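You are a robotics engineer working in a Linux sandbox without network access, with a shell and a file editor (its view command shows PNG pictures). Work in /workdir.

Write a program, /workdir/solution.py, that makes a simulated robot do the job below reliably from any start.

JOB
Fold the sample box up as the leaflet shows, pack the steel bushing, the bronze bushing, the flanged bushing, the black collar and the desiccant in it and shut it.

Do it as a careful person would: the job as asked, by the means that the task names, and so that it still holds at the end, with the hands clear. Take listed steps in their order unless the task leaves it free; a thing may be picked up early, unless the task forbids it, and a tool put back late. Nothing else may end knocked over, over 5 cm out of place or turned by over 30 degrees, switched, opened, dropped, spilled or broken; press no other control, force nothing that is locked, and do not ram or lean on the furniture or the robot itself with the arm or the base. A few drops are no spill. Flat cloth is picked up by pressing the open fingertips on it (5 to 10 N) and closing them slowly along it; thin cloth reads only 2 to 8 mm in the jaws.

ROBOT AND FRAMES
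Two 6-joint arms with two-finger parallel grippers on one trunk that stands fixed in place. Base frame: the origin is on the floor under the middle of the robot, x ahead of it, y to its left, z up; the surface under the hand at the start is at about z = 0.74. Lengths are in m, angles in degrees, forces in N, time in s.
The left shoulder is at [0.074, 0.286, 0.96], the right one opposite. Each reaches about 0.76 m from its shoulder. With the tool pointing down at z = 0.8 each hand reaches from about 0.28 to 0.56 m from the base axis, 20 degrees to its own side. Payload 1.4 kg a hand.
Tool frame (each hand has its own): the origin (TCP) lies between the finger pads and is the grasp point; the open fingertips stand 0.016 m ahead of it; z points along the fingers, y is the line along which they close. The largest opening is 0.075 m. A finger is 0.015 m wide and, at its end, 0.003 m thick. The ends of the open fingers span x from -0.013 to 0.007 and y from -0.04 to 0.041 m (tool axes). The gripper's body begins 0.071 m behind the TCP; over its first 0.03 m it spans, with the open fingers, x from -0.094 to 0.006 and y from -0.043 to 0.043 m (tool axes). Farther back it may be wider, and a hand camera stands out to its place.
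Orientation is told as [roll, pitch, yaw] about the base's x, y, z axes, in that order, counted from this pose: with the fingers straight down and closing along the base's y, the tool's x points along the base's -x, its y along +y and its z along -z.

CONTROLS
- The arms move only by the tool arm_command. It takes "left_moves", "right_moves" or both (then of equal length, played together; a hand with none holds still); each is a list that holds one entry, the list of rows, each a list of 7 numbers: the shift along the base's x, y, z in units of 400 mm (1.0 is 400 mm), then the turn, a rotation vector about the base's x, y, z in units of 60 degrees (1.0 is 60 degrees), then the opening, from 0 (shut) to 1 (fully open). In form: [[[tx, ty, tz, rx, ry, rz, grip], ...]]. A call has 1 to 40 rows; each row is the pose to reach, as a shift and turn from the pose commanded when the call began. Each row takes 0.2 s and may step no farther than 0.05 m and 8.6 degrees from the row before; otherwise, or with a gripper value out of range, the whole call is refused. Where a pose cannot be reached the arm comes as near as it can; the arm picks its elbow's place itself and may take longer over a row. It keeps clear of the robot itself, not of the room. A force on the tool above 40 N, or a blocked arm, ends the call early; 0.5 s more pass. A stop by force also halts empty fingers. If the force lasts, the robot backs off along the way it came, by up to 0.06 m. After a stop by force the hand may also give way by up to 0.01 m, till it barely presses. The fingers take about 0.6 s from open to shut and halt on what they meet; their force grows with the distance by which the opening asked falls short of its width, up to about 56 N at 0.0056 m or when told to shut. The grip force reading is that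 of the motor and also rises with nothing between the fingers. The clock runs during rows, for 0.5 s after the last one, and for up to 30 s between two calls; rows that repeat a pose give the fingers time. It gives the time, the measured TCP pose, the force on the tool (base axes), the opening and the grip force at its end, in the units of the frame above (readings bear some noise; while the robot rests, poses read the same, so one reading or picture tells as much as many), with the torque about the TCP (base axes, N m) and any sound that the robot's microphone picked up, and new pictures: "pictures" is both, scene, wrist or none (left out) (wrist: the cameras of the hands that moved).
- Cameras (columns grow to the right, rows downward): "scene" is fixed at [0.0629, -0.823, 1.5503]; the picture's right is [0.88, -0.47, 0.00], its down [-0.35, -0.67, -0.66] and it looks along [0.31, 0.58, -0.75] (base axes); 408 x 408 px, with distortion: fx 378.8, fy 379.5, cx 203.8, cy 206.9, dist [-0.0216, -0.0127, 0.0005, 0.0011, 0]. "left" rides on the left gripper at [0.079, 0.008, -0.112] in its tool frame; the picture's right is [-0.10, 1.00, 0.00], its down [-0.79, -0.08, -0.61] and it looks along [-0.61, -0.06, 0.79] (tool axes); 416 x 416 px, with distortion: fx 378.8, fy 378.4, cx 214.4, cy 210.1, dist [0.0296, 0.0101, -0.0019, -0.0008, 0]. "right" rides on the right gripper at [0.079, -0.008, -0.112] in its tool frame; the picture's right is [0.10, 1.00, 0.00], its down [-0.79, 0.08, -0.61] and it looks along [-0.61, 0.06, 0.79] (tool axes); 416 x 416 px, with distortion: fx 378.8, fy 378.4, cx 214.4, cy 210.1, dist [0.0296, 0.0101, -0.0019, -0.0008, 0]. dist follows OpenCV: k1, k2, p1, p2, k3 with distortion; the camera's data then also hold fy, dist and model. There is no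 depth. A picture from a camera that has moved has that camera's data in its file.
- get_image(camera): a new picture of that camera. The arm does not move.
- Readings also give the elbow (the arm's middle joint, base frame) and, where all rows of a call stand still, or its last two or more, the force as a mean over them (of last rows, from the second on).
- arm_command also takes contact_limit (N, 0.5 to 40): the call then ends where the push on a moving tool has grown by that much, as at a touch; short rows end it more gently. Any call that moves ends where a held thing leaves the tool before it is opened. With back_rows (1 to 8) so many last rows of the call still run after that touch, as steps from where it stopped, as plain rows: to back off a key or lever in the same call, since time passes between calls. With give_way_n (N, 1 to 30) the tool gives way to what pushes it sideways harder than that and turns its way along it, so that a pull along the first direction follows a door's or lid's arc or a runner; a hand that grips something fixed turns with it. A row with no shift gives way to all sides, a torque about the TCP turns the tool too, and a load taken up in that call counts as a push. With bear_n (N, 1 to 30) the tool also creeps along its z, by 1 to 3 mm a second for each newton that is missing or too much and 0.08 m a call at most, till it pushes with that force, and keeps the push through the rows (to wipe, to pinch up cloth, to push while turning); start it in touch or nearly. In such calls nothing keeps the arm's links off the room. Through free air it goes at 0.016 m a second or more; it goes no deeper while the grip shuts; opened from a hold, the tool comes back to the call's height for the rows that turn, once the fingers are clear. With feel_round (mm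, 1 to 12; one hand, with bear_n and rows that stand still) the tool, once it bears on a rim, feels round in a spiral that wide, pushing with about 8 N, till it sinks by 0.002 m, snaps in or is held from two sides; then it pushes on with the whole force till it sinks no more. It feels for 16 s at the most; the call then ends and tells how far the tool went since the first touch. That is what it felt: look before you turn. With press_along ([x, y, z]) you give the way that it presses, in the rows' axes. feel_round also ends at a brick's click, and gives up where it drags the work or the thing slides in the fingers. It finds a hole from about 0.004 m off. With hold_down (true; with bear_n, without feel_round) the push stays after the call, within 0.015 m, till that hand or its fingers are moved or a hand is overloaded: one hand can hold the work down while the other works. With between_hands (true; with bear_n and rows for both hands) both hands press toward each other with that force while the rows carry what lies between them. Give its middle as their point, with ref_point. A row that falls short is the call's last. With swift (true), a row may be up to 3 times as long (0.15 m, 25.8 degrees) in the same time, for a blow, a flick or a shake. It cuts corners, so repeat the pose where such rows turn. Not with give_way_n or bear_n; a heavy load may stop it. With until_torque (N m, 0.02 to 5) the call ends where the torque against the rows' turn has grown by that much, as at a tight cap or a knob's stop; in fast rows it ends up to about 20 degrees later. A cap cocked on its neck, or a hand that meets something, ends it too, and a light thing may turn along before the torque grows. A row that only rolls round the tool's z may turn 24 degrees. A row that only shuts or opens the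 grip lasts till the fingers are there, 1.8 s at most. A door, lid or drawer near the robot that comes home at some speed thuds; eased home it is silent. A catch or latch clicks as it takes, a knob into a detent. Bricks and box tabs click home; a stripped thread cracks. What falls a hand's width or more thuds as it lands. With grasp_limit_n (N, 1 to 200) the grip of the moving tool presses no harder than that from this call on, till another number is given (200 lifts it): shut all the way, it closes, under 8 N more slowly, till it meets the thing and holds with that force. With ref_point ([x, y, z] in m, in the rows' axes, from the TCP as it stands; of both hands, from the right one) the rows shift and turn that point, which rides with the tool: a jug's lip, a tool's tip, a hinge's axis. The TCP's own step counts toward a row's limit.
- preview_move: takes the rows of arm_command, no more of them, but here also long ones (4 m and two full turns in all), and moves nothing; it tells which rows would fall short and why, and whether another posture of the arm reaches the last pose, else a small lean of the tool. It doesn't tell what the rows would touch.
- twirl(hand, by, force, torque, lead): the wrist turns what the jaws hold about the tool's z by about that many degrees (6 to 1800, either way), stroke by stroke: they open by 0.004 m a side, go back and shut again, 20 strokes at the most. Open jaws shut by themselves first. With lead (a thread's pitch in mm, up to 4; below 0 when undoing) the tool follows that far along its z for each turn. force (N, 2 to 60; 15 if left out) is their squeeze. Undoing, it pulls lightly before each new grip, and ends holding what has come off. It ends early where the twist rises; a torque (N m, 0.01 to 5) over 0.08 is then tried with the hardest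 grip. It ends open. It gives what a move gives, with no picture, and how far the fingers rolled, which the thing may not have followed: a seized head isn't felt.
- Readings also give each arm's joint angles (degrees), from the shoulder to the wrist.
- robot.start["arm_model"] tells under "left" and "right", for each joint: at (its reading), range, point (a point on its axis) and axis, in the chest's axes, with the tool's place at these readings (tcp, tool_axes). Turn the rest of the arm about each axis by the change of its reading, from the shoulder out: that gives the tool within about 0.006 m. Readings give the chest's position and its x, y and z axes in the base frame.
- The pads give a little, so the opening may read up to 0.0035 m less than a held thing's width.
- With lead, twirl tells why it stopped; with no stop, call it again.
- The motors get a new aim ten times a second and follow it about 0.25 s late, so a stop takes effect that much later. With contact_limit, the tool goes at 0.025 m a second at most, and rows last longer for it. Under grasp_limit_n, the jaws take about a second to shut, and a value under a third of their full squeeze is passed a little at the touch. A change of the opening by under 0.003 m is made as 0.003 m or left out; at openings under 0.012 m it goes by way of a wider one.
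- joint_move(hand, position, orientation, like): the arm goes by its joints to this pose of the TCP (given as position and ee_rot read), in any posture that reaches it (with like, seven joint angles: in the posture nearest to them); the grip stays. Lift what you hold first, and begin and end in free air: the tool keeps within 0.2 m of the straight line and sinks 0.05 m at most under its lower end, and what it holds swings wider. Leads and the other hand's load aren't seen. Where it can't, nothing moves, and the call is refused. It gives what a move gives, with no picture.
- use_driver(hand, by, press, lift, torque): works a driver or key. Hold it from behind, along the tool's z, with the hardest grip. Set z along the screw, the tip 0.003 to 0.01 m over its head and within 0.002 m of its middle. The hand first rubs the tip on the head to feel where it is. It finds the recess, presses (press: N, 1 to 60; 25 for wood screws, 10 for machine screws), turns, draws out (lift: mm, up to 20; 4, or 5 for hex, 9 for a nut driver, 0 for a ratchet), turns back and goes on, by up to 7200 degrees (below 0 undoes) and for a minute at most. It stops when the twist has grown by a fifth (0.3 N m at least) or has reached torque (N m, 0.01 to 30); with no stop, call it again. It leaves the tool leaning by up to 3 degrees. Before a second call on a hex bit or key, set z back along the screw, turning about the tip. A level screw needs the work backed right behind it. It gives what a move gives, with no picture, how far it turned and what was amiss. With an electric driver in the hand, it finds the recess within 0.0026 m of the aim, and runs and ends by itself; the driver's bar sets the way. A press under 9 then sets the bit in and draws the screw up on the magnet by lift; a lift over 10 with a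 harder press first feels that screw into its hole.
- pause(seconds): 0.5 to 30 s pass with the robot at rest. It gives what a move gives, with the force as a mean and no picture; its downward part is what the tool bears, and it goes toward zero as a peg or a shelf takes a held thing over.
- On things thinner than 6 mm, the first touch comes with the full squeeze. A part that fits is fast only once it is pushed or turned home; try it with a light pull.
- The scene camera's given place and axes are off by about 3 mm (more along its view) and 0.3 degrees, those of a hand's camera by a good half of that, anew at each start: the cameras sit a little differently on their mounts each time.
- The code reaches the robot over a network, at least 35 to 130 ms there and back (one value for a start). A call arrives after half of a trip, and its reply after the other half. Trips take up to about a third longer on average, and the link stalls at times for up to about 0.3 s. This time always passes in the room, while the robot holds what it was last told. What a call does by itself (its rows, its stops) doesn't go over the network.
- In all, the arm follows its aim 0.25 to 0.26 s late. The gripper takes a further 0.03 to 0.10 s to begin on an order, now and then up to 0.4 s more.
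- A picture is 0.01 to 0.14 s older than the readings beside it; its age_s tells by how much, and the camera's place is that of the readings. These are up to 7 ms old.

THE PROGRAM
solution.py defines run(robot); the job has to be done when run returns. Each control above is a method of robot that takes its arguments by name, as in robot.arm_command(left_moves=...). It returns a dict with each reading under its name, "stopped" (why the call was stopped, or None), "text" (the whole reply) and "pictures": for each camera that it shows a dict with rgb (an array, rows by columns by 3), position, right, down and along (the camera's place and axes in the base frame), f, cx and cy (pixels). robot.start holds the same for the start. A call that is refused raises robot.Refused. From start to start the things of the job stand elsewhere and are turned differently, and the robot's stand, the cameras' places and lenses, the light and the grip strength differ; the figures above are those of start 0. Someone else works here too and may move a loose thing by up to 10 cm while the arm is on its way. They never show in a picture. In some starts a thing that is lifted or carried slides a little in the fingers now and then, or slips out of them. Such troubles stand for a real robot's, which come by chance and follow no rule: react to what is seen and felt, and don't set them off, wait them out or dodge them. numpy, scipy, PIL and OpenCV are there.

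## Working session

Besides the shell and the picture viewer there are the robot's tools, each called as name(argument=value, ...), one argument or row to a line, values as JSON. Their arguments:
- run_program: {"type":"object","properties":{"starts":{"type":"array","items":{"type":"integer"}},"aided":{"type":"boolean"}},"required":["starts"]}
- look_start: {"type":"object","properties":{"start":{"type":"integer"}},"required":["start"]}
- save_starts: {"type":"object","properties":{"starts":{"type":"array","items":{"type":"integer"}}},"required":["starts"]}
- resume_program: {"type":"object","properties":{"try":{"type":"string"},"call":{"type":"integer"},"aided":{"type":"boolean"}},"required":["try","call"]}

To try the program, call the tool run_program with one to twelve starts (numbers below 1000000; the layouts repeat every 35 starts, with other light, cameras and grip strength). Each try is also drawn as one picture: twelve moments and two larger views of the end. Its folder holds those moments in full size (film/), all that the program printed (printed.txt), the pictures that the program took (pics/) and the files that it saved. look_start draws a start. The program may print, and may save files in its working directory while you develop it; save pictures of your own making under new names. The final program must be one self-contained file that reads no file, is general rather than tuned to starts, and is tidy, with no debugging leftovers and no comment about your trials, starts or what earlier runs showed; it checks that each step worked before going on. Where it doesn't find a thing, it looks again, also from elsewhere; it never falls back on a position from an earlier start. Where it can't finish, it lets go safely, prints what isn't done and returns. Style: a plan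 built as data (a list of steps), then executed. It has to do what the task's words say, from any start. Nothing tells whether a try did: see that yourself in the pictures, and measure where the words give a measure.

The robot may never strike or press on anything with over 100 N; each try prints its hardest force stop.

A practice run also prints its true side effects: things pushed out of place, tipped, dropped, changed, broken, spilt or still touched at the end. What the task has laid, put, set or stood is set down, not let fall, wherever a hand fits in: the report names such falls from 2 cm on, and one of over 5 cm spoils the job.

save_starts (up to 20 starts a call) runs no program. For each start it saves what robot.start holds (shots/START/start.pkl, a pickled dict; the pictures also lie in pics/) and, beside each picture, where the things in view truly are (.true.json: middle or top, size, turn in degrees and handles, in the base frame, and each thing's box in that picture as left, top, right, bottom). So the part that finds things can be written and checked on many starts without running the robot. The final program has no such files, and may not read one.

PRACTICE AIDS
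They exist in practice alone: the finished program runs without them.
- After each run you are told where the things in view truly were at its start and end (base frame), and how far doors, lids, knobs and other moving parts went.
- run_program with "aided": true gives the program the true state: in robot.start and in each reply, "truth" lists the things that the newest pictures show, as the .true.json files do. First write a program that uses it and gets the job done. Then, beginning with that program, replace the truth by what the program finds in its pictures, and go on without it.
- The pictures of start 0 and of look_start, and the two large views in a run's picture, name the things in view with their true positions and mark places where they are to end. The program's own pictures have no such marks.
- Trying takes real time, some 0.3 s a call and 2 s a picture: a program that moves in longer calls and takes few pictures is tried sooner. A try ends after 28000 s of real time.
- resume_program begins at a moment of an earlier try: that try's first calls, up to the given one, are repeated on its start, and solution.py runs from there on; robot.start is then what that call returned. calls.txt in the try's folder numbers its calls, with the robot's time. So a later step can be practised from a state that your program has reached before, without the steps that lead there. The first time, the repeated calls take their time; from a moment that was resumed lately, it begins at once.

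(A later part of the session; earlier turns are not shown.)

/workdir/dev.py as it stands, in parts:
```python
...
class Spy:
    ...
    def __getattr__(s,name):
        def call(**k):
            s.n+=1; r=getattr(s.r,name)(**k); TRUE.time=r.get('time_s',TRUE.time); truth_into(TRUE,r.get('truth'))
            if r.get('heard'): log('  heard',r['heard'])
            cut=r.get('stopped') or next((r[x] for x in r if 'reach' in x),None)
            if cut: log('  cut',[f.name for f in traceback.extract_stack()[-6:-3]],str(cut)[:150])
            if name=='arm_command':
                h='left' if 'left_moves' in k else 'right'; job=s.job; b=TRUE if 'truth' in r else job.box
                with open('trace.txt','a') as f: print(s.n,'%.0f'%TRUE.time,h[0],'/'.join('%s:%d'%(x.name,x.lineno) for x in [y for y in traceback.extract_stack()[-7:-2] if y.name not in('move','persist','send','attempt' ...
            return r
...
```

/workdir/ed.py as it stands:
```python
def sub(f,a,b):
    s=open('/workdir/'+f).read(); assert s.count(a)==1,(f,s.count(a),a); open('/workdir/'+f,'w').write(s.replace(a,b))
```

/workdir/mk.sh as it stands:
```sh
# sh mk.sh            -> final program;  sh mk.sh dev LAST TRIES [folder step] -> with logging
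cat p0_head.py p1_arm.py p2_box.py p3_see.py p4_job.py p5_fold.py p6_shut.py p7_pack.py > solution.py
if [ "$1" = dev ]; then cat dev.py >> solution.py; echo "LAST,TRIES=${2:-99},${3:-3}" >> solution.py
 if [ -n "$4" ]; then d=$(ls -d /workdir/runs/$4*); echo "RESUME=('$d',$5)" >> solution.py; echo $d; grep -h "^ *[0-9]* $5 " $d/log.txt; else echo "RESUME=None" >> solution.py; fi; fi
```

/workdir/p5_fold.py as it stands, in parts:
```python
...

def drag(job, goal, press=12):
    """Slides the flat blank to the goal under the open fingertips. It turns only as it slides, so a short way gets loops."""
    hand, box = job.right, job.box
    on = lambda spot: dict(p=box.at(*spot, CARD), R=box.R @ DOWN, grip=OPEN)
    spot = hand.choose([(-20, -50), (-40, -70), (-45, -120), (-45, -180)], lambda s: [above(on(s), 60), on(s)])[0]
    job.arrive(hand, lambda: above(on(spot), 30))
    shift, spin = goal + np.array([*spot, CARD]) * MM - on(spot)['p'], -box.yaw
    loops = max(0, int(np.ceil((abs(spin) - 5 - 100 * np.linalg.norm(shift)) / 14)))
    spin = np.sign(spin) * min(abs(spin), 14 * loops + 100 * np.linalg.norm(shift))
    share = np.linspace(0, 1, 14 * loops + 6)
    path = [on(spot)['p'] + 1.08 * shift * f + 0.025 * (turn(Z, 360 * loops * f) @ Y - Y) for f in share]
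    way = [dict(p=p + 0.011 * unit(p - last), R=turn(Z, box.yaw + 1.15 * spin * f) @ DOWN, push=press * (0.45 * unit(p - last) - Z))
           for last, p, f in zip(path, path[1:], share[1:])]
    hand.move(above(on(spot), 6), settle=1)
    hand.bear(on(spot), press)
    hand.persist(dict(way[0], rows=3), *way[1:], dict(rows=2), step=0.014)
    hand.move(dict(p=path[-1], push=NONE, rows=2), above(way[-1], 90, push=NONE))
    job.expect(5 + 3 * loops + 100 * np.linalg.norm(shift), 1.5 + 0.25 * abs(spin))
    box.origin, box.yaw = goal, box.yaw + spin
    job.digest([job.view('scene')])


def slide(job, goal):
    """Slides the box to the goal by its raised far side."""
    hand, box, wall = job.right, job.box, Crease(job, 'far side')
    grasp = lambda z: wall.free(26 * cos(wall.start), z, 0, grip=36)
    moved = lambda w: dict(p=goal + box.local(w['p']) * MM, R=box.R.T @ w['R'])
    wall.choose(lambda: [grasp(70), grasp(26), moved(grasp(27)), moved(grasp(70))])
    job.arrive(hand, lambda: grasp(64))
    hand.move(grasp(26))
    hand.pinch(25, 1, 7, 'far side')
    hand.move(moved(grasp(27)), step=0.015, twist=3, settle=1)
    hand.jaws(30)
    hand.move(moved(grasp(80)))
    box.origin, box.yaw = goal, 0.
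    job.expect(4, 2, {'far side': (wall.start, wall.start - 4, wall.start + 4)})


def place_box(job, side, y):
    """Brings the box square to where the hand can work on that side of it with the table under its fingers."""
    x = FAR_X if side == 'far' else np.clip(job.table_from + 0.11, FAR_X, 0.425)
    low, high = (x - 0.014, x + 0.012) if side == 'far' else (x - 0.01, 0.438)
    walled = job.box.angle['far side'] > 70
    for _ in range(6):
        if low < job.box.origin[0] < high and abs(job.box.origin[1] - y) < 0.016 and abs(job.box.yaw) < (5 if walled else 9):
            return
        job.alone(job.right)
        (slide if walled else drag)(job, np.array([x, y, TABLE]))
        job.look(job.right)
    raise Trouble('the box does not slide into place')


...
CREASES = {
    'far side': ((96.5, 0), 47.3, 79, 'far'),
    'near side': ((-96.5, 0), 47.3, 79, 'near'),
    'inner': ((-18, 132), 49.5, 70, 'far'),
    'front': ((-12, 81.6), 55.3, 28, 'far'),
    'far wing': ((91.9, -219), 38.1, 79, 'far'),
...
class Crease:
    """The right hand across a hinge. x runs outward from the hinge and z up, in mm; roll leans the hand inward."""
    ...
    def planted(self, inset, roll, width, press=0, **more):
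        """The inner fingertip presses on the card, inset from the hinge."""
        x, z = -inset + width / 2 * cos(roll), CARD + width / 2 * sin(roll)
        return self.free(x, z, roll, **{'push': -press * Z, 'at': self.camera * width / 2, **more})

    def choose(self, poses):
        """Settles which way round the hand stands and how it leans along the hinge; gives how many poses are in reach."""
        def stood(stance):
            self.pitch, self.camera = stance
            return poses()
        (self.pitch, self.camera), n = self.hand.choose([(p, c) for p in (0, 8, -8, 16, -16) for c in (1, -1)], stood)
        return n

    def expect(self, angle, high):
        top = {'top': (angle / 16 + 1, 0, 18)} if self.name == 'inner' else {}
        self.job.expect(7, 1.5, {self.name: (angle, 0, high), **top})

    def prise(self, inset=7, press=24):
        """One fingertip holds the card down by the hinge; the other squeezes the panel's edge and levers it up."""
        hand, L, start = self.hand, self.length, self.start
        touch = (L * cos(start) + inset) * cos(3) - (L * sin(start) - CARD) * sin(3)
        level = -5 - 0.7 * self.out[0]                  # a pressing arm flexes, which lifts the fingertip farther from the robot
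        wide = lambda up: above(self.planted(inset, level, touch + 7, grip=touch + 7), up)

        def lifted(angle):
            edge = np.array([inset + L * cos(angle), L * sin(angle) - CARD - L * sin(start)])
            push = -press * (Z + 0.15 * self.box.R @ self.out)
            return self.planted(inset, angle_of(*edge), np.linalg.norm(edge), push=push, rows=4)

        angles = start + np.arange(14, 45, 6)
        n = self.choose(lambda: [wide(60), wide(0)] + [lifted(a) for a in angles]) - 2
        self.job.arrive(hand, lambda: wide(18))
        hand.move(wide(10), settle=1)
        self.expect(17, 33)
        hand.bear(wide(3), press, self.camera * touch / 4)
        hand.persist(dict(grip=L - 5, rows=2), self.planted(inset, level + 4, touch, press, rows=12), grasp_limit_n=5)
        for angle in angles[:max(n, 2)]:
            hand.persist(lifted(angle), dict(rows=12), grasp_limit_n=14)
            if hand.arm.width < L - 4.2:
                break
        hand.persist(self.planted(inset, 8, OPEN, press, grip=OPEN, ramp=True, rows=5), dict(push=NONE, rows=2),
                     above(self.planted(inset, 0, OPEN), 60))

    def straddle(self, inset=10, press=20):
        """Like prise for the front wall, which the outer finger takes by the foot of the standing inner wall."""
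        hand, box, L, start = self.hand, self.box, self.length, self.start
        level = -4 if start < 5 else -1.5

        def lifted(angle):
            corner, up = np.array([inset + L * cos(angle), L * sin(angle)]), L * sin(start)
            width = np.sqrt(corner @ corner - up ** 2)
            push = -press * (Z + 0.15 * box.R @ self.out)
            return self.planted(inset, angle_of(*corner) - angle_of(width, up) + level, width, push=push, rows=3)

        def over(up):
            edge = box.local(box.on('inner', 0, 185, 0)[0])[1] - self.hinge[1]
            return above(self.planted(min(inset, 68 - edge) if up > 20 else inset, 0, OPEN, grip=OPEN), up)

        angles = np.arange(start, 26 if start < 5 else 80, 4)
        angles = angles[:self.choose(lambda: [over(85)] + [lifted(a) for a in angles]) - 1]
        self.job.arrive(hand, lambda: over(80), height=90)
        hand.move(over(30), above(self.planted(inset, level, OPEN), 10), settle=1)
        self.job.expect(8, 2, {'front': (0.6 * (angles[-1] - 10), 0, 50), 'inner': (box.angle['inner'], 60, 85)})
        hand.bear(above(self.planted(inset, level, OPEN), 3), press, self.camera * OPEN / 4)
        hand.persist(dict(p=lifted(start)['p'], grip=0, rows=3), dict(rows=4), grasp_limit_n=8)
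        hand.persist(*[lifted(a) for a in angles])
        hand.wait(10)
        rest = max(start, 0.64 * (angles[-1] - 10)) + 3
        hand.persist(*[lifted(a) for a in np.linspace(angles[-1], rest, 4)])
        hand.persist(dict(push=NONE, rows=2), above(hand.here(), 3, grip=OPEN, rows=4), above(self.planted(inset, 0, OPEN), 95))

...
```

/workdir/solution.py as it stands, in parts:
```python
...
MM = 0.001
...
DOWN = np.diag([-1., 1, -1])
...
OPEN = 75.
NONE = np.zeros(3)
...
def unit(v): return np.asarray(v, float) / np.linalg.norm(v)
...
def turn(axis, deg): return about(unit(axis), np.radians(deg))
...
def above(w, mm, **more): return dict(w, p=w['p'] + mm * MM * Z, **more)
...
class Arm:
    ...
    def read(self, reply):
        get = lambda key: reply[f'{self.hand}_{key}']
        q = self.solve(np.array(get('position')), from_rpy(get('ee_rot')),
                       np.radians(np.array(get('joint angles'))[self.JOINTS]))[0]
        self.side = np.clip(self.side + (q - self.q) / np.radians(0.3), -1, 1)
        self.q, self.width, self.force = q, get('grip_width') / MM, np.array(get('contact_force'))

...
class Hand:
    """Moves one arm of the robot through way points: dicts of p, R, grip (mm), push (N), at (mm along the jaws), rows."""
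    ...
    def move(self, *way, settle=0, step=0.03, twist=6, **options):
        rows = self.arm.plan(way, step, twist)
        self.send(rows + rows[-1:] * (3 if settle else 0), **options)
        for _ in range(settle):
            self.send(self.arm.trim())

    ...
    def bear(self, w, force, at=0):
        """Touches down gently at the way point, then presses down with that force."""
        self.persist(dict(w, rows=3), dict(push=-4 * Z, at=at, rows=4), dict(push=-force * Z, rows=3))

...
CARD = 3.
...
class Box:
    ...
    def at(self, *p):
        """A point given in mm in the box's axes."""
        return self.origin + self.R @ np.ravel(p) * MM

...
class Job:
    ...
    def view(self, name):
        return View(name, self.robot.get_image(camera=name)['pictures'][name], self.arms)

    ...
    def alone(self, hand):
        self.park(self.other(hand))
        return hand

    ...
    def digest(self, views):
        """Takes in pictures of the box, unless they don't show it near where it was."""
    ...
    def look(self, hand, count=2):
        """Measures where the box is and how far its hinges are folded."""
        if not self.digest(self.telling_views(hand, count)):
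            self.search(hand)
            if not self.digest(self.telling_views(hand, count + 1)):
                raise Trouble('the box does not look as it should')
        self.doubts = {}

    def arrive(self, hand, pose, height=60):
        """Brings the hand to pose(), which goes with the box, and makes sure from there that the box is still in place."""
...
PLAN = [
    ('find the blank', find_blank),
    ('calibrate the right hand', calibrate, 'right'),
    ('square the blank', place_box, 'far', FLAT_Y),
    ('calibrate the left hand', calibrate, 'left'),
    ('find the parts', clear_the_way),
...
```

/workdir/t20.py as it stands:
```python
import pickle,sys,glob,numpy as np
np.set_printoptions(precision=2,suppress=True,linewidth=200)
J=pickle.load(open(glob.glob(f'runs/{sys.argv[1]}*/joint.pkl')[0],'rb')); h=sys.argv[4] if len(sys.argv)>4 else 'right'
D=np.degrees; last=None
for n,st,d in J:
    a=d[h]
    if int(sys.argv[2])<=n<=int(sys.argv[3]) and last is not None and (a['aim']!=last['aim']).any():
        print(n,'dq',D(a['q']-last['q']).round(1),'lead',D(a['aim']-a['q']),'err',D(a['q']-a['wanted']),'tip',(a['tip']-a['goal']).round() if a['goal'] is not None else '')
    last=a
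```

```bash
cd /workdir; grep "drag\|prise" runs/083*/trace.txt | grep -v arrive | cut -c1-90;  python3 t20.py 083 47 54 | sed 's/dq.*lead/lead/' | cut -c1-120 | head -14; grep "see#.*r[28]" runs/083*/log.txt
```

```text
30 68 r place_box:1019/drag:985 [-29 -46  24] w75 [0 0 2] |463 -286 -22.2 0| 
31 69 r place_box:1019/drag:985 [-28 -45  25] w75 [ 0  0 -2] |463 -286 -22.2 0| 
32 71 r drag:986/bear:252 [-28 -46  18] w75 [ 0  2 15] |463 -286 -22.2 0| 
33 76 r place_box:1019/drag:987 [-130  -34   19] w75 [7 0 9] |385 -245 -13.5 0| 
34 78 r place_box:1019/drag:988 [-119  -29  109] w75 [-2 -1 -2] |385 -245 -13.3 0| 
45 107 r place_box:1019/drag:985 [-31 -45  24] w75 [0 1 1] |385 -245 -13.3 0| 
46 108 r place_box:1019/drag:985 [-26 -45  26] w75 [ 0  0 -2] |385 -245 -13.3 0| 
47 110 r drag:986/bear:252 [-29 -46  18] w75 [ 1  1 15] |385 -245 -13.3 0| 
48 116 r place_box:1019/drag:987 [-36 -39  18] w75 [8 1 9] |373 -237 -8.2 0| 
49 117 r place_box:1019/drag:988 [-28 -37 108] w75 [ 0 -1 -1] |373 -238 -8.2 0| 
61 143 r once:1664/prise:1087 [112  -2  25] w61 [-1 -1  1] |373 -238 -8.2 0| 
62 144 r once:1664/prise:1087 [112  -2  25] w61 [-3  0  0] |373 -238 -8.2 0| 
63 146 r prise:1089/bear:252 [112  -1  15] w60 [-4  1 26] |373 -238 -8.2 0| 
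64 150 r once:1664/prise:1090 [115   1  15] w41 [ 4  0 20] |373 -238 -8.2 0| 
65 154 r once:1664/prise:1092 [109   0  17] w43 [ 5 -2 14] |373 -238 -8.4 0| 
66 156 r once:1664/prise:1095 [130   3  79] w75 [-6  0  1] |369 -237 -7.7 0| 
74 168 r place_box:1019/drag:985 [-31 -45  23] w75 [0 0 2] |369 -237 -7.7 0| 
75 169 r place_box:1019/drag:985 [-26 -45  25] w75 [ 0  1 -2] |369 -237 -7.7 0| 
76 171 r drag:986/bear:252 [-29 -46  18] w75 [ 1 -1 15] |369 -237 -7.7 0| 
77 174 r place_box:1019/drag:987 [  9 -39  18] w75 [-8 -1 12] |399 -237 -7.0 0| 
78 175 r place_box:1019/drag:988 [ 12 -39 108] w75 [ 0 -1 -2] |399 -236 -6.9 0| 
88 198 r place_box:1019/drag:985 [-30 -45  22] w75 [ 0 -1  2] |399 -236 -6.9 0| 
89 200 r place_box:1019/drag:985 [-29 -45  25] w75 [ 0  0 -3] |399 -236 -6.9 0| 
90 202 r drag:986/bear:252 [-27 -45  18] w75 [ 0 -2 14] |399 -236 -6.9 0| 
91 207 r place_box:1019/drag:987 [-59 -49  19] w75 [5 3 8] |371 -238 -5.6 0| 
92 209 r place_box:1019/drag:988 [-45 -45 109] w75 [ 0  0 -3] |371 -238 -5.6 0| 
103 234 r once:1664/prise:1087 [ 104 -220   25] w51 [1 0 1] |371 -238 -5.6 0| 
104 235 r once:1664/prise:1087 [ 104 -216   25] w51 [ 4 -1 -2] |371 -238 -5.6 0| 
105 237 r prise:1089/bear:252 [ 102 -215   14] w51 [-4  0 27] |371 -238 -5.6 0| 
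106 241 r once:1664/prise:1090 [ 105 -217   15] w33 [ 4 -1 20] |372 -238 -5.4 0| fw=3
107 244 r once:1664/prise:1092 [ 100 -217   17] w34 [ 5 -1 13] |372 -238 -5.4 0| 
108 247 r once:1664/prise:1095 [ 127 -217   79] w75 [-5  1  1] |369 -237 -5.9 0| 
118 272 r once:1664/prise:1087 [-134   -4   23] w63 [0 0 2] |369 -237 -5.7 0| 
119 273 r once:1664/prise:1087 [-132   -1   27] w63 [ 0  0 -2] |369 -237 -5.7 0| 
120 276 r prise:1089/bear:252 [-147   -4    8] w63 [0 0 2] |364 -236 -5.8 11| 
121 276 r prise:1089/bear:252 [-150   -3    7] w63 [ 2  0 -1] |361 -236 -6.5 12| 
47 lead [ 0.01  3.39  1.67 -3.58  0.71 -0.59] err [ 0.13  0.33  0.18 -0.47  0.08 -0.14] tip [-1.  0. -2.]
48 lead [-0.36  1.86  2.86  3.45 -0.68 -0.75] err [ 0.39  0.05  0.62  0.11 -0.07  0.09] tip [-4.  0. -2.]
49 lead [ 0.42 -1.33 -0.79  1.85  0.4   0.75] err [ 0.15  0.02  0.09 -0.75 -0.19  0.25] tip [ 3.  2. -1.]
51 lead [-0.3  -1.16  0.61  0.54  0.32  0.75] err [-0.27 -0.15  0.09  0.56  0.21  0.25] tip [-2.  1.  0.]
53 lead [-0.09  0.98 -0.7   0.37  0.69  0.38] err [0.66 0.33 0.   0.73 0.16 0.62] tip [-3. -0. -2.]
  57   see#0 r8 mis0.01  d6,-7,0.1
  96   see#3 r2 mis0.01  d6,-6,-0.1
 127   see#6 r2 mis0.01  d7,-7,0.2
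 190   see#11 r2 mis0.01  d6,-6,-0.0
 227   see#14 r2 mis0.01  d7,-6,0.1
```

```bash
cd /workdir && python3 - <<'E'
from ed import sub
s=open('p5_fold.py').read()
a=s.index("def drag("); b=s.index("def slide(")
s=s[:a]+'''def drag(job, goal, press=12):
    """Slides the flat blank to the goal under the open fingertips. It follows only half their turn, and only while it slides."""
    hand, box = job.right, job.box
    on = lambda spot: dict(p=box.at(*spot, CARD), R=box.R @ DOWN, grip=OPEN)
    spot = hand.choose([(-20, -50), (-40, -70), (-45, -120), (-45, -180)], lambda s: [above(on(s), 60), on(s)])[0]
    job.arrive(hand, lambda: above(on(spot), 30))
    spin = np.clip(-box.yaw, -24, 24)
    shift = goal + turn(Z, box.yaw + 0.8 * spin) @ [*spot, CARD] * MM - on(spot)['p']
    loop, share = 0.025 * (abs(spin) > 10 + 100 * np.linalg.norm(shift)), np.linspace(0, 1, 18)
    path = [on(spot)['p'] + 1.06 * shift * f + loop * (turn(Z, 360 * f) @ Y - Y) for f in share]
    way = [dict(p=p, R=turn(Z, box.yaw + 2.2 * spin * f) @ DOWN, push=press * (0.43 * unit(p - last) - Z))
           for last, p, f in zip(path, path[1:], share[1:])]
    hand.move(above(on(spot), 6), settle=1)
    hand.bear(on(spot), press)
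    hand.persist(dict(way[0], rows=2), *way[1:], dict(rows=2), step=0.014)
    hand.move(dict(push=NONE, rows=2), above(way[-1], 90, push=NONE))
    job.expect(8 + 100 * np.linalg.norm(shift), 1.5 + 0.25 * abs(spin))
    box.origin, box.yaw = goal, box.yaw + 0.8 * spin
    job.digest([job.view('scene')])


'''+s[b:]
open('p5_fold.py','w').write(s)
sub('p5_fold.py',"(5 if walled else 9)","(5 if walled else 15)")
sub('p5_fold.py',"        level = -5 - 0.7 * self.out[0]                # a pressing arm flexes, which lifts the fingertip farther from the robot\n","        level = -3\n")
sub('p5_fold.py',"""        hand.persist(dict(grip=L - 5, rows=2), self.planted(inset, level + 4, touch, press, rows=12), grasp_limit_n=5)
""","""        hand.persist(dict(p=self.planted(inset, level, touch)['p'], grip=L - 5, rows=3), dict(rows=2), grasp_limit_n=14)
""")
sub('p5_fold.py',"hand.persist(lifted(angle), dict(rows=12), grasp_limit_n=14)","hand.persist(lifted(angle), dict(rows=12))")
sub('p5_fold.py',"level = -4 if start < 5 else -1.5","level = -3 if start < 5 else -1.5")
sub('dev.py',"'w%.0f'%(r[h+'_grip_width']*1000)","'w%.1f g%.0f'%(r[h+'_grip_width']*1000,r[h+'_grasp_force'])")
E
cat > x1.py <<'E'
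_persist=Hand.persist; SHOT=[0]
def persist(h,*w,**k):
    _persist(h,*w,**k)
    if SHOT[0]: cv2.imwrite('w%03d.png'%h.job.robot.n,h.robot.get_image(camera=h.name)['pictures'][h.name]['rgb'][...,::-1])
Hand.persist=persist
def once(job,name):
    place_box(job,CREASES[name][3],-0.24); job.alone(job.right); SHOT[0]=1; Crease(job,name).prise(); SHOT[0]=0; job.look(job.right,1)
PLAN[2]=('sq',place_box,'far',-0.24)
PLAN[3:]=[(n,once,n) for n in ('far side','near side')]
E
sh mk.sh dev 13 1 083 3; cat x1.py >> solution.py
```

```text
/workdir/runs/083_start8
 129 3 far side call 55
Traceback (most recent call last):
  File "<stdin>", line 28, in <module>
  File "/workdir/ed.py", line 2, in sub
    s=open('/workdir/'+f).read(); assert s.count(a)==1,(f,s.count(a),a); open('/workdir/'+f,'w').write(s.replace(a,b))
                                         ^^^^^^^^^^^^^
AssertionError: ('p5_fold.py', 0, '        level = -5 - 0.7 * self.out[0]                # a pressing arm flexes, which lifts the fingertip farther from the robot\n')
```

```bash
cd /workdir && sed -i 's/^        level = -5 - 0.7.*/        level = -3/' p5_fold.py && python3 - <<'E'
from ed import sub
sub('p5_fold.py',"""        hand.persist(dict(grip=L - 5, rows=2), self.planted(inset, level + 4, touch, press, rows=12), grasp_limit_n=5)
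""","""        hand.persist(dict(p=self.planted(inset, level, touch)['p'], grip=L - 5, rows=3), dict(rows=2), grasp_limit_n=14)
""")
sub('p5_fold.py',"hand.persist(lifted(angle), dict(rows=12), grasp_limit_n=14)","hand.persist(lifted(angle), dict(rows=12))")
sub('p5_fold.py',"level = -4 if start < 5 else -1.5","level = -3 if start < 5 else -1.5")
sub('dev.py',"'w%.0f'%(r[h+'_grip_width']*1000)","'w%.1f g%.0f'%(r[h+'_grip_width']*1000,r[h+'_grasp_force'])")
E
sh mk.sh dev 13 1 083 3; cat x1.py >> solution.py
```

```text
/workdir/runs/083_start8
 129 3 far side call 55
```

resume_program(
  try="083_start8",
  call=55,
  aided=true,
)

```text
start 8: the program ran to its end; ended at 269 s after 74 calls; force stops 0; side effects: ship box on the floor; picture: runs/084_start8/film.png
truly, at the start (base frame, m): sample box middle [0.463, -0.286, 0.741], turned 158.0 degrees; steel bushing middle [0.562, -0.028, 0.75], turned -143.0 degrees; sample box inside top [0.463, -0.288, 0.743], turned 158.0 degrees; bronze bushing middle [0.392, 0.102, 0.75], turned -161.0 degrees; flanged bushing middle [0.7, 0.034, 0.75], turned -60.0 degrees; black collar middle [0.444, -0.042, 0.748], turned -108.0 degrees; desiccant middle [0.401, 0.033, 0.75], turned 35.0 degrees; sample box right side middle [0.352, -0.241, 0.741], turned to 0.0 degrees (shut 90.0, open 0.0); sample box right back ear middle [0.313, -0.338, 0.741], turned to 0.0 degrees (shut 90.0, open 0.0); sample box back wall middle [0.423, -0.384, 0.741], turned to -0.0 degrees (shut 90.0, open 0.0); sample box right front ear middle [0.393, -0.142, 0.741], turned to -0.0 degrees (shut 90.0, open 0.0); sample box right lid wing middle [0.282, -0.438, 0.741], turned to 0.0 degrees (shut 90.0, open 0.0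); sample box front wall middle [0.503, -0.189, 0.741], turned to -0.0 degrees (shut 90.0, open 0.0); sample box wall top middle [0.513, -0.164, 0.741], turned to -0.0 degrees (shut 90.0, open 0.0); sample box lid middle [0.386, -0.476, 0.741], turned to -0.0 degrees (shut 90.0, open 0.0); sample box inner wall middle [0.523, -0.14, 0.741], turned to -0.0 degrees (shut 90.0, open 0.0)
truly, at the end (base frame, m): sample box middle [0.56, 0.067, 0.001], turned 121.0 degrees; steel bushing middle [0.562, -0.028, 0.75], turned -143.0 degrees; bronze bushing middle [0.392, 0.102, 0.75], turned -161.0 degrees; flanged bushing middle [0.7, 0.034, 0.75], turned -60.0 degrees; black collar middle [0.443, -0.034, 0.748], turned -114.0 degrees; desiccant middle [0.401, 0.033, 0.75], turned 35.0 degrees
truly, parts that move: sample box right side turns from 90 (shut) to 0 (open) degrees: 0 at the start, 0 to 0.4 on the way, 0.4 at the end; sample box right back ear turns from 90 (shut) to 0 (open) degrees: 0 at the start, 0 to 0.2 on the way, 0.2 at the end; sample box back wall turns from 90 (shut) to 0 (open) degrees: -0 at the start, -0 to 0.1 on the way, 0 at the end; sample box right front ear turns from 90 (shut) to 0 (open) degrees: -0 at the start, -0 to 0.3 on the way, 0.2 at the end; sample box right lid wing turns from 90 (shut) to 0 (open) degrees: 0 at the start, 0 to 0 on the way, -0 at the end; sample box front wall turns from 90 (shut) to 0 (open) degrees: -0 at the start, -0 to 0.2 on the way, 0.1 at the end; sample box wall top turns from 90 (shut) to 0 (open) degrees: -0 at the start, -0 to 0.1 on the way, 0.1 at the end; sample box lid turns from 90 (shut) to 0 (open) degrees: -0 at the start, -0.1 to -0 on the way, -0 at the end
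4: the box is not to be seen
FAILED 4 near side
t268 cpu2 |387 -243 -3.6 0| ns=17 fs=6
```

```bash
cd /workdir && ls && wc -l p*.py dev.py x1.py && cat mk.sh && cat x1.py && ls runs | tail -8
```

```text
an1.py
an2.py
an3.py
an4.py
an5.py
camutil.py
dev.py
dry.py
e1.py
e2.py
e_lid.py
e_lock.py
e_pack.py
ed.py
exp1.py
exp2.py
exp3.py
exp4.py
kin.py
lg.sh
lib0.py
mk.sh
mont.py
motion.py
old
p0_head.py
p1_arm.py
p2_box.py
p3_see.py
p4_job.py
p5_fold.py
p6_shut.py
p7_pack.py
pics
pre.py
runs
shots
solution.py
start0
t1.py
t10.py
t11.py
t12.py
t13.py
t14.py
t15.py
t16.py
t17.py
t18.py
t19.py
t2.py
t20.py
t3.py
t4.py
t5.py
t6.py
t7.py
t8.py
t9.py
tr.sh
truthutil.py
v
vis0.py
x1.py
   53 p0_head.py
  254 p1_arm.py
   80 p2_box.py
  373 p3_see.py
  183 p4_job.py
  265 p5_fold.py
  184 p6_shut.py
  178 p7_pack.py
   84 pre.py
   89 dev.py
    9 x1.py
 1752 total
# sh mk.sh            -> final program;  sh mk.sh dev LAST TRIES [folder step] -> with logging
cat p0_head.py p1_arm.py p2_box.py p3_see.py p4_job.py p5_fold.py p6_shut.py p7_pack.py > solution.py
if [ "$1" = dev ]; then cat dev.py >> solution.py; echo "LAST,TRIES=${2:-99},${3:-3}" >> solution.py
 if [ -n "$4" ]; then d=$(ls -d /workdir/runs/$4*); echo "RESUME=('$d',$5)" >> solution.py; echo $d; grep -h "^ *[0-9]* $5 " $d/log.txt; else echo "RESUME=None" >> solution.py; fi; fi
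_persist=Hand.persist; SHOT=[0]
def persist(h,*w,**k):
    _persist(h,*w,**k)
    if SHOT[0]: cv2.imwrite('w%03d.png'%h.job.robot.n,h.robot.get_image(camera=h.name)['pictures'][h.name]['rgb'][...,::-1])
Hand.persist=persist
def once(job,name):
    place_box(job,CREASES[name][3],-0.24); job.alone(job.right); SHOT[0]=1; Crease(job,name).prise(); SHOT[0]=0; job.look(job.right,1)
PLAN[2]=('sq',place_box,'far',-0.24)
PLAN[3:]=[(n,once,n) for n in ('far side','near side')]
079_start18
080_start18
081_start3
081_start8
082_start3
082_start8
083_start8
084_start8
```

```bash
cd /workdir && cat p0_head.py p1_arm.py
```

```text
"""Folds the sample box from its flat blank, packs the five parts and shuts the lid."""
import contextlib
import copy
import functools
import re
from collections import namedtuple

import cv2
import numpy as np
from scipy.optimize import linear_sum_assignment
from scipy.spatial.transform import Rotation as Rot

X, Y, Z = np.eye(3)
MM = 0.001
TABLE = 0.74
DOWN = np.diag([-1., 1, -1])
TIP = np.array([0, 0, 0.016])
OPEN = 75.
NONE = np.zeros(3)


class Trouble(Exception):
    """A step cannot go on."""


class Stopped(Trouble):
    """The robot ended a move early, on the way to the way point with this number."""

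    def __init__(self, why, way_point):
        super().__init__(why)
        self.way_point = way_point


def cos(deg): return np.cos(np.radians(deg))
def sin(deg): return np.sin(np.radians(deg))
def unit(v): return np.asarray(v, float) / np.linalg.norm(v)
def angle_of(x, y): return np.degrees(np.arctan2(y, x))
def rotvec(R): return Rot.from_matrix(R).as_rotvec()
def from_rpy(rpy): return Rot.from_euler('xyz', rpy, degrees=True).as_matrix() @ DOWN
def to_rpy(R): return Rot.from_matrix(R @ DOWN).as_euler('xyz', degrees=True)


def about(a, rad):
    """Rotation about the unit axis a."""
    K = np.array([[0, -a[2], a[1]], [a[2], 0, -a[0]], [-a[1], a[0], 0]])
    return np.eye(3) + np.sin(rad) * K + (1 - np.cos(rad)) * K @ K


def turn(axis, deg): return about(unit(axis), np.radians(deg))
def facing(heading, tilt): return turn(Z, heading) @ turn(Y, -tilt) @ DOWN
def above(w, mm, **more): return dict(w, p=w['p'] + mm * MM * Z, **more)
def drawn_back(w, mm, **more): return dict(w, p=w['p'] - mm * MM * w['R'][:, 2], **more)


# ---------------------------------------------------------------- arms

LAG = np.radians([0.3, 1.25, 0.7, 0.9, 0.7, 0.7])      # friction keeps a joint this far behind its aim
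PLAY = np.radians([0.27, 0.06, 0, 0.2, 0.15, 0.3])     # backlash between motor and link
STIFF = np.array([80, 80, 80, 10, 10, 10.])            # N m per radian
STRAIGHT = np.radians(17)                              # the elbow's reading with the arm stretched out
MAX_LEAD = 0.09                                        # m; an aim much farther ahead counts as a blocked arm
HULL = MM * np.array([(x, y, z) for x in (-94, 6) for y in (-43, 43) for z in (-87, -117)]
                     + [(x, y, z) for x, z in ((62, -138), (98, -113), (112, -133), (75, -160)) for y in (-25, 25)])


class Arm:
    """Kinematics of one arm. Poses are those of the point between the fingertips."""
    JOINTS = [0, 1, 3, 4, 5, 6]

    def __init__(self, start, hand):
        model, chest = start['arm_model'][hand], np.array(start['chest position'])
        pick = lambda key: np.array(model[key])[self.JOINTS]
        self.hand = hand
        self.zero, self.range = np.radians(pick('at')), np.radians(pick('range'))
        self.range[2, 0] = STRAIGHT
        self.points = pick('point') + chest
        self.axes = np.array([unit(a) for a in pick('axis')])
        self.tcp = np.array(model['tcp']) + chest
        self.tool = Rot.from_matrix(np.array(model['tool_axes']).T).as_matrix()
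        self.offset = np.zeros(6)
        self.q, self.side = self.zero.copy(), np.zeros(6)
        self.read(start)
        self.grip = self.width
        self.forget(self.q)

    def forget(self, aim):
        self.aim, self.goal, self.push, self.push_at, self.moment = aim.copy(), None, np.zeros(3), 0., np.zeros(3)

    def chain(self, q):
        """TCP, tool axes, and each joint's point and axis."""
        R, t, points, axes = np.eye(3), np.zeros(3), [], []
        for p, a, d in zip(self.points, self.axes, q - self.zero):
            points.append(R @ p + t)
            axes.append(R @ a)
            Q = about(a, d)
            t, R = t + R @ (p - Q @ p), R @ Q
        return R @ self.tcp + t, R @ self.tool, np.array(points), np.array(axes)

    def solve(self, tcp, R, q):
        """Joint angles near q for a TCP pose, and what is left of the error."""
        for _ in range(40):
            p, Q, points, axes = self.chain(q)
            e = np.r_[tcp - p, 0.2 * rotvec(R @ Q.T)]
            if np.linalg.norm(e) < 1e-5:
                break
            J = np.vstack([np.cross(axes, p - points).T, 0.2 * axes.T])
            d = np.linalg.solve(J.T @ J + 1e-5 * np.eye(6), J.T @ e)
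            q = np.clip(q + d * min(1, 0.4 / np.abs(d).max()), *self.range.T)
        return q, np.linalg.norm(e)

    def read(self, reply):
        get = lambda key: reply[f'{self.hand}_{key}']
        q = self.solve(np.array(get('position')), from_rpy(get('ee_rot')),
                       np.radians(np.array(get('joint angles'))[self.JOINTS]))[0]
        self.side = np.clip(self.side + (q - self.q) / np.radians(0.3), -1, 1)
        self.q, self.width, self.force = q, get('grip_width') / MM, np.array(get('contact_force'))

    def bias(self, q):
        """True minus read joint angles: the offsets and the wrist's sag under its own weight."""
        p, R, P, A = self.chain(q)
        moment = np.cross(6.9 * (p + R @ [-0.04, 0, -0.10] - P[3]) + 3.9 * (P[5] - P[3]) + 2.2 * (P[4] - P[3]), -Z)
        return self.offset + np.radians(1.0) * (A[3] @ moment) * np.eye(6)[3]

    def true_q(self):
        return self.q + self.bias(self.q) - PLAY * self.side

    def pose(self):
        p, R = self.chain(self.true_q())[:2]
        return p + R @ TIP, R

    def bearing(self, p):
        return angle_of(*(p[:2] - self.points[0][:2]))

    def seed(self, p):
        """An elbow-up posture facing p."""
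        return np.radians([self.bearing(p) * self.axes[0][2], 50, 70, 60, 90, 0])

    def posture(self, w):
        return self.solve(w['p'] - w['R'] @ TIP, w['R'], self.seed(w['p']))[0]

    def reach(self, poses):
        """How many of the poses the arm can pass through, clear of its limits, its mount and the table."""
        q = self.seed(poses[0]['p'])
        for n, w in enumerate(poses):
            q, miss = self.solve(w['p'] - w['R'] @ TIP, w['R'], q)
            read = q - self.offset
            margin = np.minimum(read - self.range[:, 0], self.range[:, 1] - read).min()
            wrist = np.linalg.norm((self.chain(q)[2][3] - self.points[0])[:2])
            low = (w['p'] + HULL @ w['R'].T)[:, 2].min()
            if miss > MM or margin < np.radians(4) or wrist < 0.215 or low < TABLE + 0.008:
                return n
        return len(poses)

    def plan(self, way, step, twist):
        """Joint aims for way points. The aims lead by the friction lag and by the give that yields the push asked for."""
        p, R = self.goal or self.pose()
        grip, push, at, moment = self.grip, self.push, self.push_at, self.moment
        q = self.solve(p - R @ TIP, R, self.true_q())[0]
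        read, side, rows = q - self.bias(q), self.side.copy(), []
        for number, w in enumerate(way):
            p1, R1, grip1 = np.array(w.get('p', p), float), w.get('R', R), w.get('grip', grip)
            push1, at1, moment1 = np.array(w.get('push', push), float), w.get('at', at), np.array(w.get('moment', moment), float)
            d = rotvec(R1 @ R.T)
            n = int(np.ceil(max(w.get('rows', 1), np.linalg.norm(p1 - p) / step, np.degrees(np.linalg.norm(d)) / twist)))
            for f in np.arange(1, n + 1) / n:
                pk, Rk = p + (p1 - p) * f, Rot.from_rotvec(d * f).as_matrix() @ R
                q, miss = self.solve(pk - Rk @ TIP, Rk, q)
                if miss > 2 * MM and not w.get('rough'):
                    raise Trouble(f'the {self.hand} arm does not reach {pk.round(3)}')
                last, read = read, q - self.bias(q)
                side = np.clip(side + (read - last) / np.radians(0.1), -1, 1)
                points, axes = self.chain(q)[2:]
                torque = np.cross(axes, pk + Rk[:, 1] * (at + (at1 - at) * f) * MM - points) @ (push + (push1 - push) * f)
                give = (torque + axes @ (moment + (moment1 - moment) * f)) / STIFF
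                give /= max(1, np.linalg.norm(give @ np.cross(axes, pk - Rk @ TIP - points)) / MAX_LEAD)
                rows.append((read + (LAG + PLAY) * side + give, grip + (grip1 - grip) * f if w.get('ramp') else grip1, number))
            p, R, grip, push, at, moment = p1, R1, grip1, push1, at1, moment1
        self.goal, self.push, self.push_at, self.moment, self.wanted = (p, R), push, at, moment, read
        return rows

    def trim(self):
        """An aim that takes out what is left between the wanted and the read joint angles."""
        e, lead = self.wanted + PLAY * self.side - self.q, self.aim - self.q
        nudge = np.where(lead * e > 0, self.aim + e, self.q + e + LAG * np.sign(e))
        return [(np.where(np.abs(e) > np.radians(0.12), nudge, self.q + 0.5 * lead), self.grip, 0)] * 2


class Hand:
    """Moves one arm of the robot through way points: dicts of p, R, grip (mm), push (N), at (mm along the jaws), rows."""

    def __init__(self, job, name):
        self.job, self.robot, self.name = job, job.robot, name
        self.arm = Arm(job.robot.start, name)

    def send(self, rows, **options):
        arm, fine, q0 = self.arm, [], self.arm.aim
        for q, grip, number in rows:
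            q = np.clip(q, arm.range[:, 0] + 0.01, arm.range[:, 1] - 0.01)
            (p0, R0), (p1, R1) = arm.chain(q0)[:2], arm.chain(q)[:2]
            n = int(max(np.linalg.norm(p1 - p0) / 0.045, np.degrees(np.linalg.norm(rotvec(R1 @ R0.T))) / 8)) + 1
            fine += [(q0 + (q - q0) * k / n, grip, number) for k in range(1, n + 1)]
            q0 = q
        for i in range(0, len(fine), 40):
            p0, R0 = arm.chain(arm.aim)[:2]
            moves = []
            for q, grip, _ in fine[i:i + 40]:
                p, R = arm.chain(q)[:2]
                moves.append([*((p - p0) / 0.4).tolist(), *(np.degrees(rotvec(R @ R0.T)) / 60).tolist(),
                              float(np.clip(grip / OPEN, 0, 1))])
            arm.aim, arm.grip = q, grip
            reply = self.job.take(self.robot.arm_command(**{self.name + '_moves': [moves]}, **options))
            cut = reply['stopped'] or next((reply[k] for k in reply if 'reach' in k), None)
            if cut:
                arm.forget(arm.q)
                if reply['stopped']:
                    for other in self.job.hands.values():
                        other.resume()
                row = re.search(r'row (\d+)', str(cut))
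                raise Stopped(cut, fine[min(i + int(row[1]) if row else i + 1, len(fine)) - 1][2])

    def resume(self):
        """A stop makes both hands let off; one that was bearing on something takes that up again."""
        arm = self.arm
        arm.aim = arm.q.copy()
        if arm.push.any():
            self.move(dict(rows=3))

    def move(self, *way, settle=0, step=0.03, twist=6, **options):
        rows = self.arm.plan(way, step, twist)
        self.send(rows + rows[-1:] * (3 if settle else 0), **options)
        for _ in range(settle):
            self.send(self.arm.trim())

    def persist(self, *way, **options):
        """A move at the card that goes on where the card slides off the fingers, and after a single jolt."""
        arm, full, jolts = self.arm, [], 0
        state = dict(self.here(), grip=arm.grip, push=arm.push, at=arm.push_at, moment=arm.moment)
        for w in way:
            state.update({key: w[key] for key in state if key in w})
            full.append({**w, **state})
        for _ in range(5):
            try:
                return self.move(*full, **options)
            except Stopped as stop:
                jolts += 'held thing' not in str(stop)
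                if jolts > 1:
                    raise
                full = full[stop.way_point:]

    def bear(self, w, force, at=0):
        """Touches down gently at the way point, then presses down with that force."""
        self.persist(dict(w, rows=3), dict(push=-4 * Z, at=at, rows=4), dict(push=-force * Z, rows=3))

    def anchor(self):
        """Makes the commanded pose known again, by a small absolute move."""
        arm = self.arm
        p, R = arm.chain(arm.q)[:2]
        p = p + 5 * MM * Z
        self.job.take(self.robot.joint_move(hand=self.name, position=p.tolist(), orientation=to_rpy(R).tolist()))
        arm.forget(arm.solve(p, R, arm.q)[0])

    def here(self):
        return dict(zip('pR', self.arm.goal or self.arm.pose()))

    def travel(self, w, height=60, settle=0):
        """Goes to a way point by the joints, at least so high (mm) and as much higher as it takes to pass over everything."""
        arm, start, grip = self.arm, self.here(), w.get('grip', self.arm.grip)
        q0, q1, path = arm.true_q(), arm.posture(w), []
        for f in np.linspace(0, 1, int(np.abs(q1 - q0).max() / 0.08) + 2)[1:-1]:
            p, R = arm.chain(q0 + (q1 - q0) * f)[:2]
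            path.append(dict(p=p + R @ TIP, R=R, grip=grip, rough=True))
        path = [dict(start, push=NONE, moment=NONE, rough=True), *path, dict(p=w['p'], R=w['R'], grip=grip, rough=True)]
        for level in TABLE + np.arange(height, 280, 15) * MM:
            way = [above(v, max(0, level - v['p'][2]) / MM) for v in path]
            if all(self.job.room(v, max(grip, arm.width)) > 11 for v in way[1:-1]):
                break
        self.move(*way, w, step=0.04, twist=7.5, settle=settle)

    def choose(self, options, poses):
        """The first of the options with which the most of its poses are in reach, and how many these are."""
        best = -1, None
        for option in options:
            way = poses(option)
            n = self.arm.reach(way)
            if n > best[0]:
                best = n, option
            if n == len(way):
                break
        return best[::-1]

    def jaws(self, width, force=None):
        """Opens or shuts the fingers where the hand stands, till they rest."""
        options = dict(grasp_limit_n=force) if force else {}
        for _ in range(4):
            before = self.arm.width
            self.send([(self.arm.aim, width, 0)], **options)
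            if abs(self.arm.width - before) < 1.5 or abs(self.arm.width - width) < 3.5:
                break

    def pinch(self, force, low, high, what):
        self.jaws(0, force)
        if not low < self.arm.width < high:
            raise Trouble(f'the {self.name} hand has missed the {what}')

    def wait(self, seconds):
        self.job.take(self.robot.pause(seconds=seconds))
```

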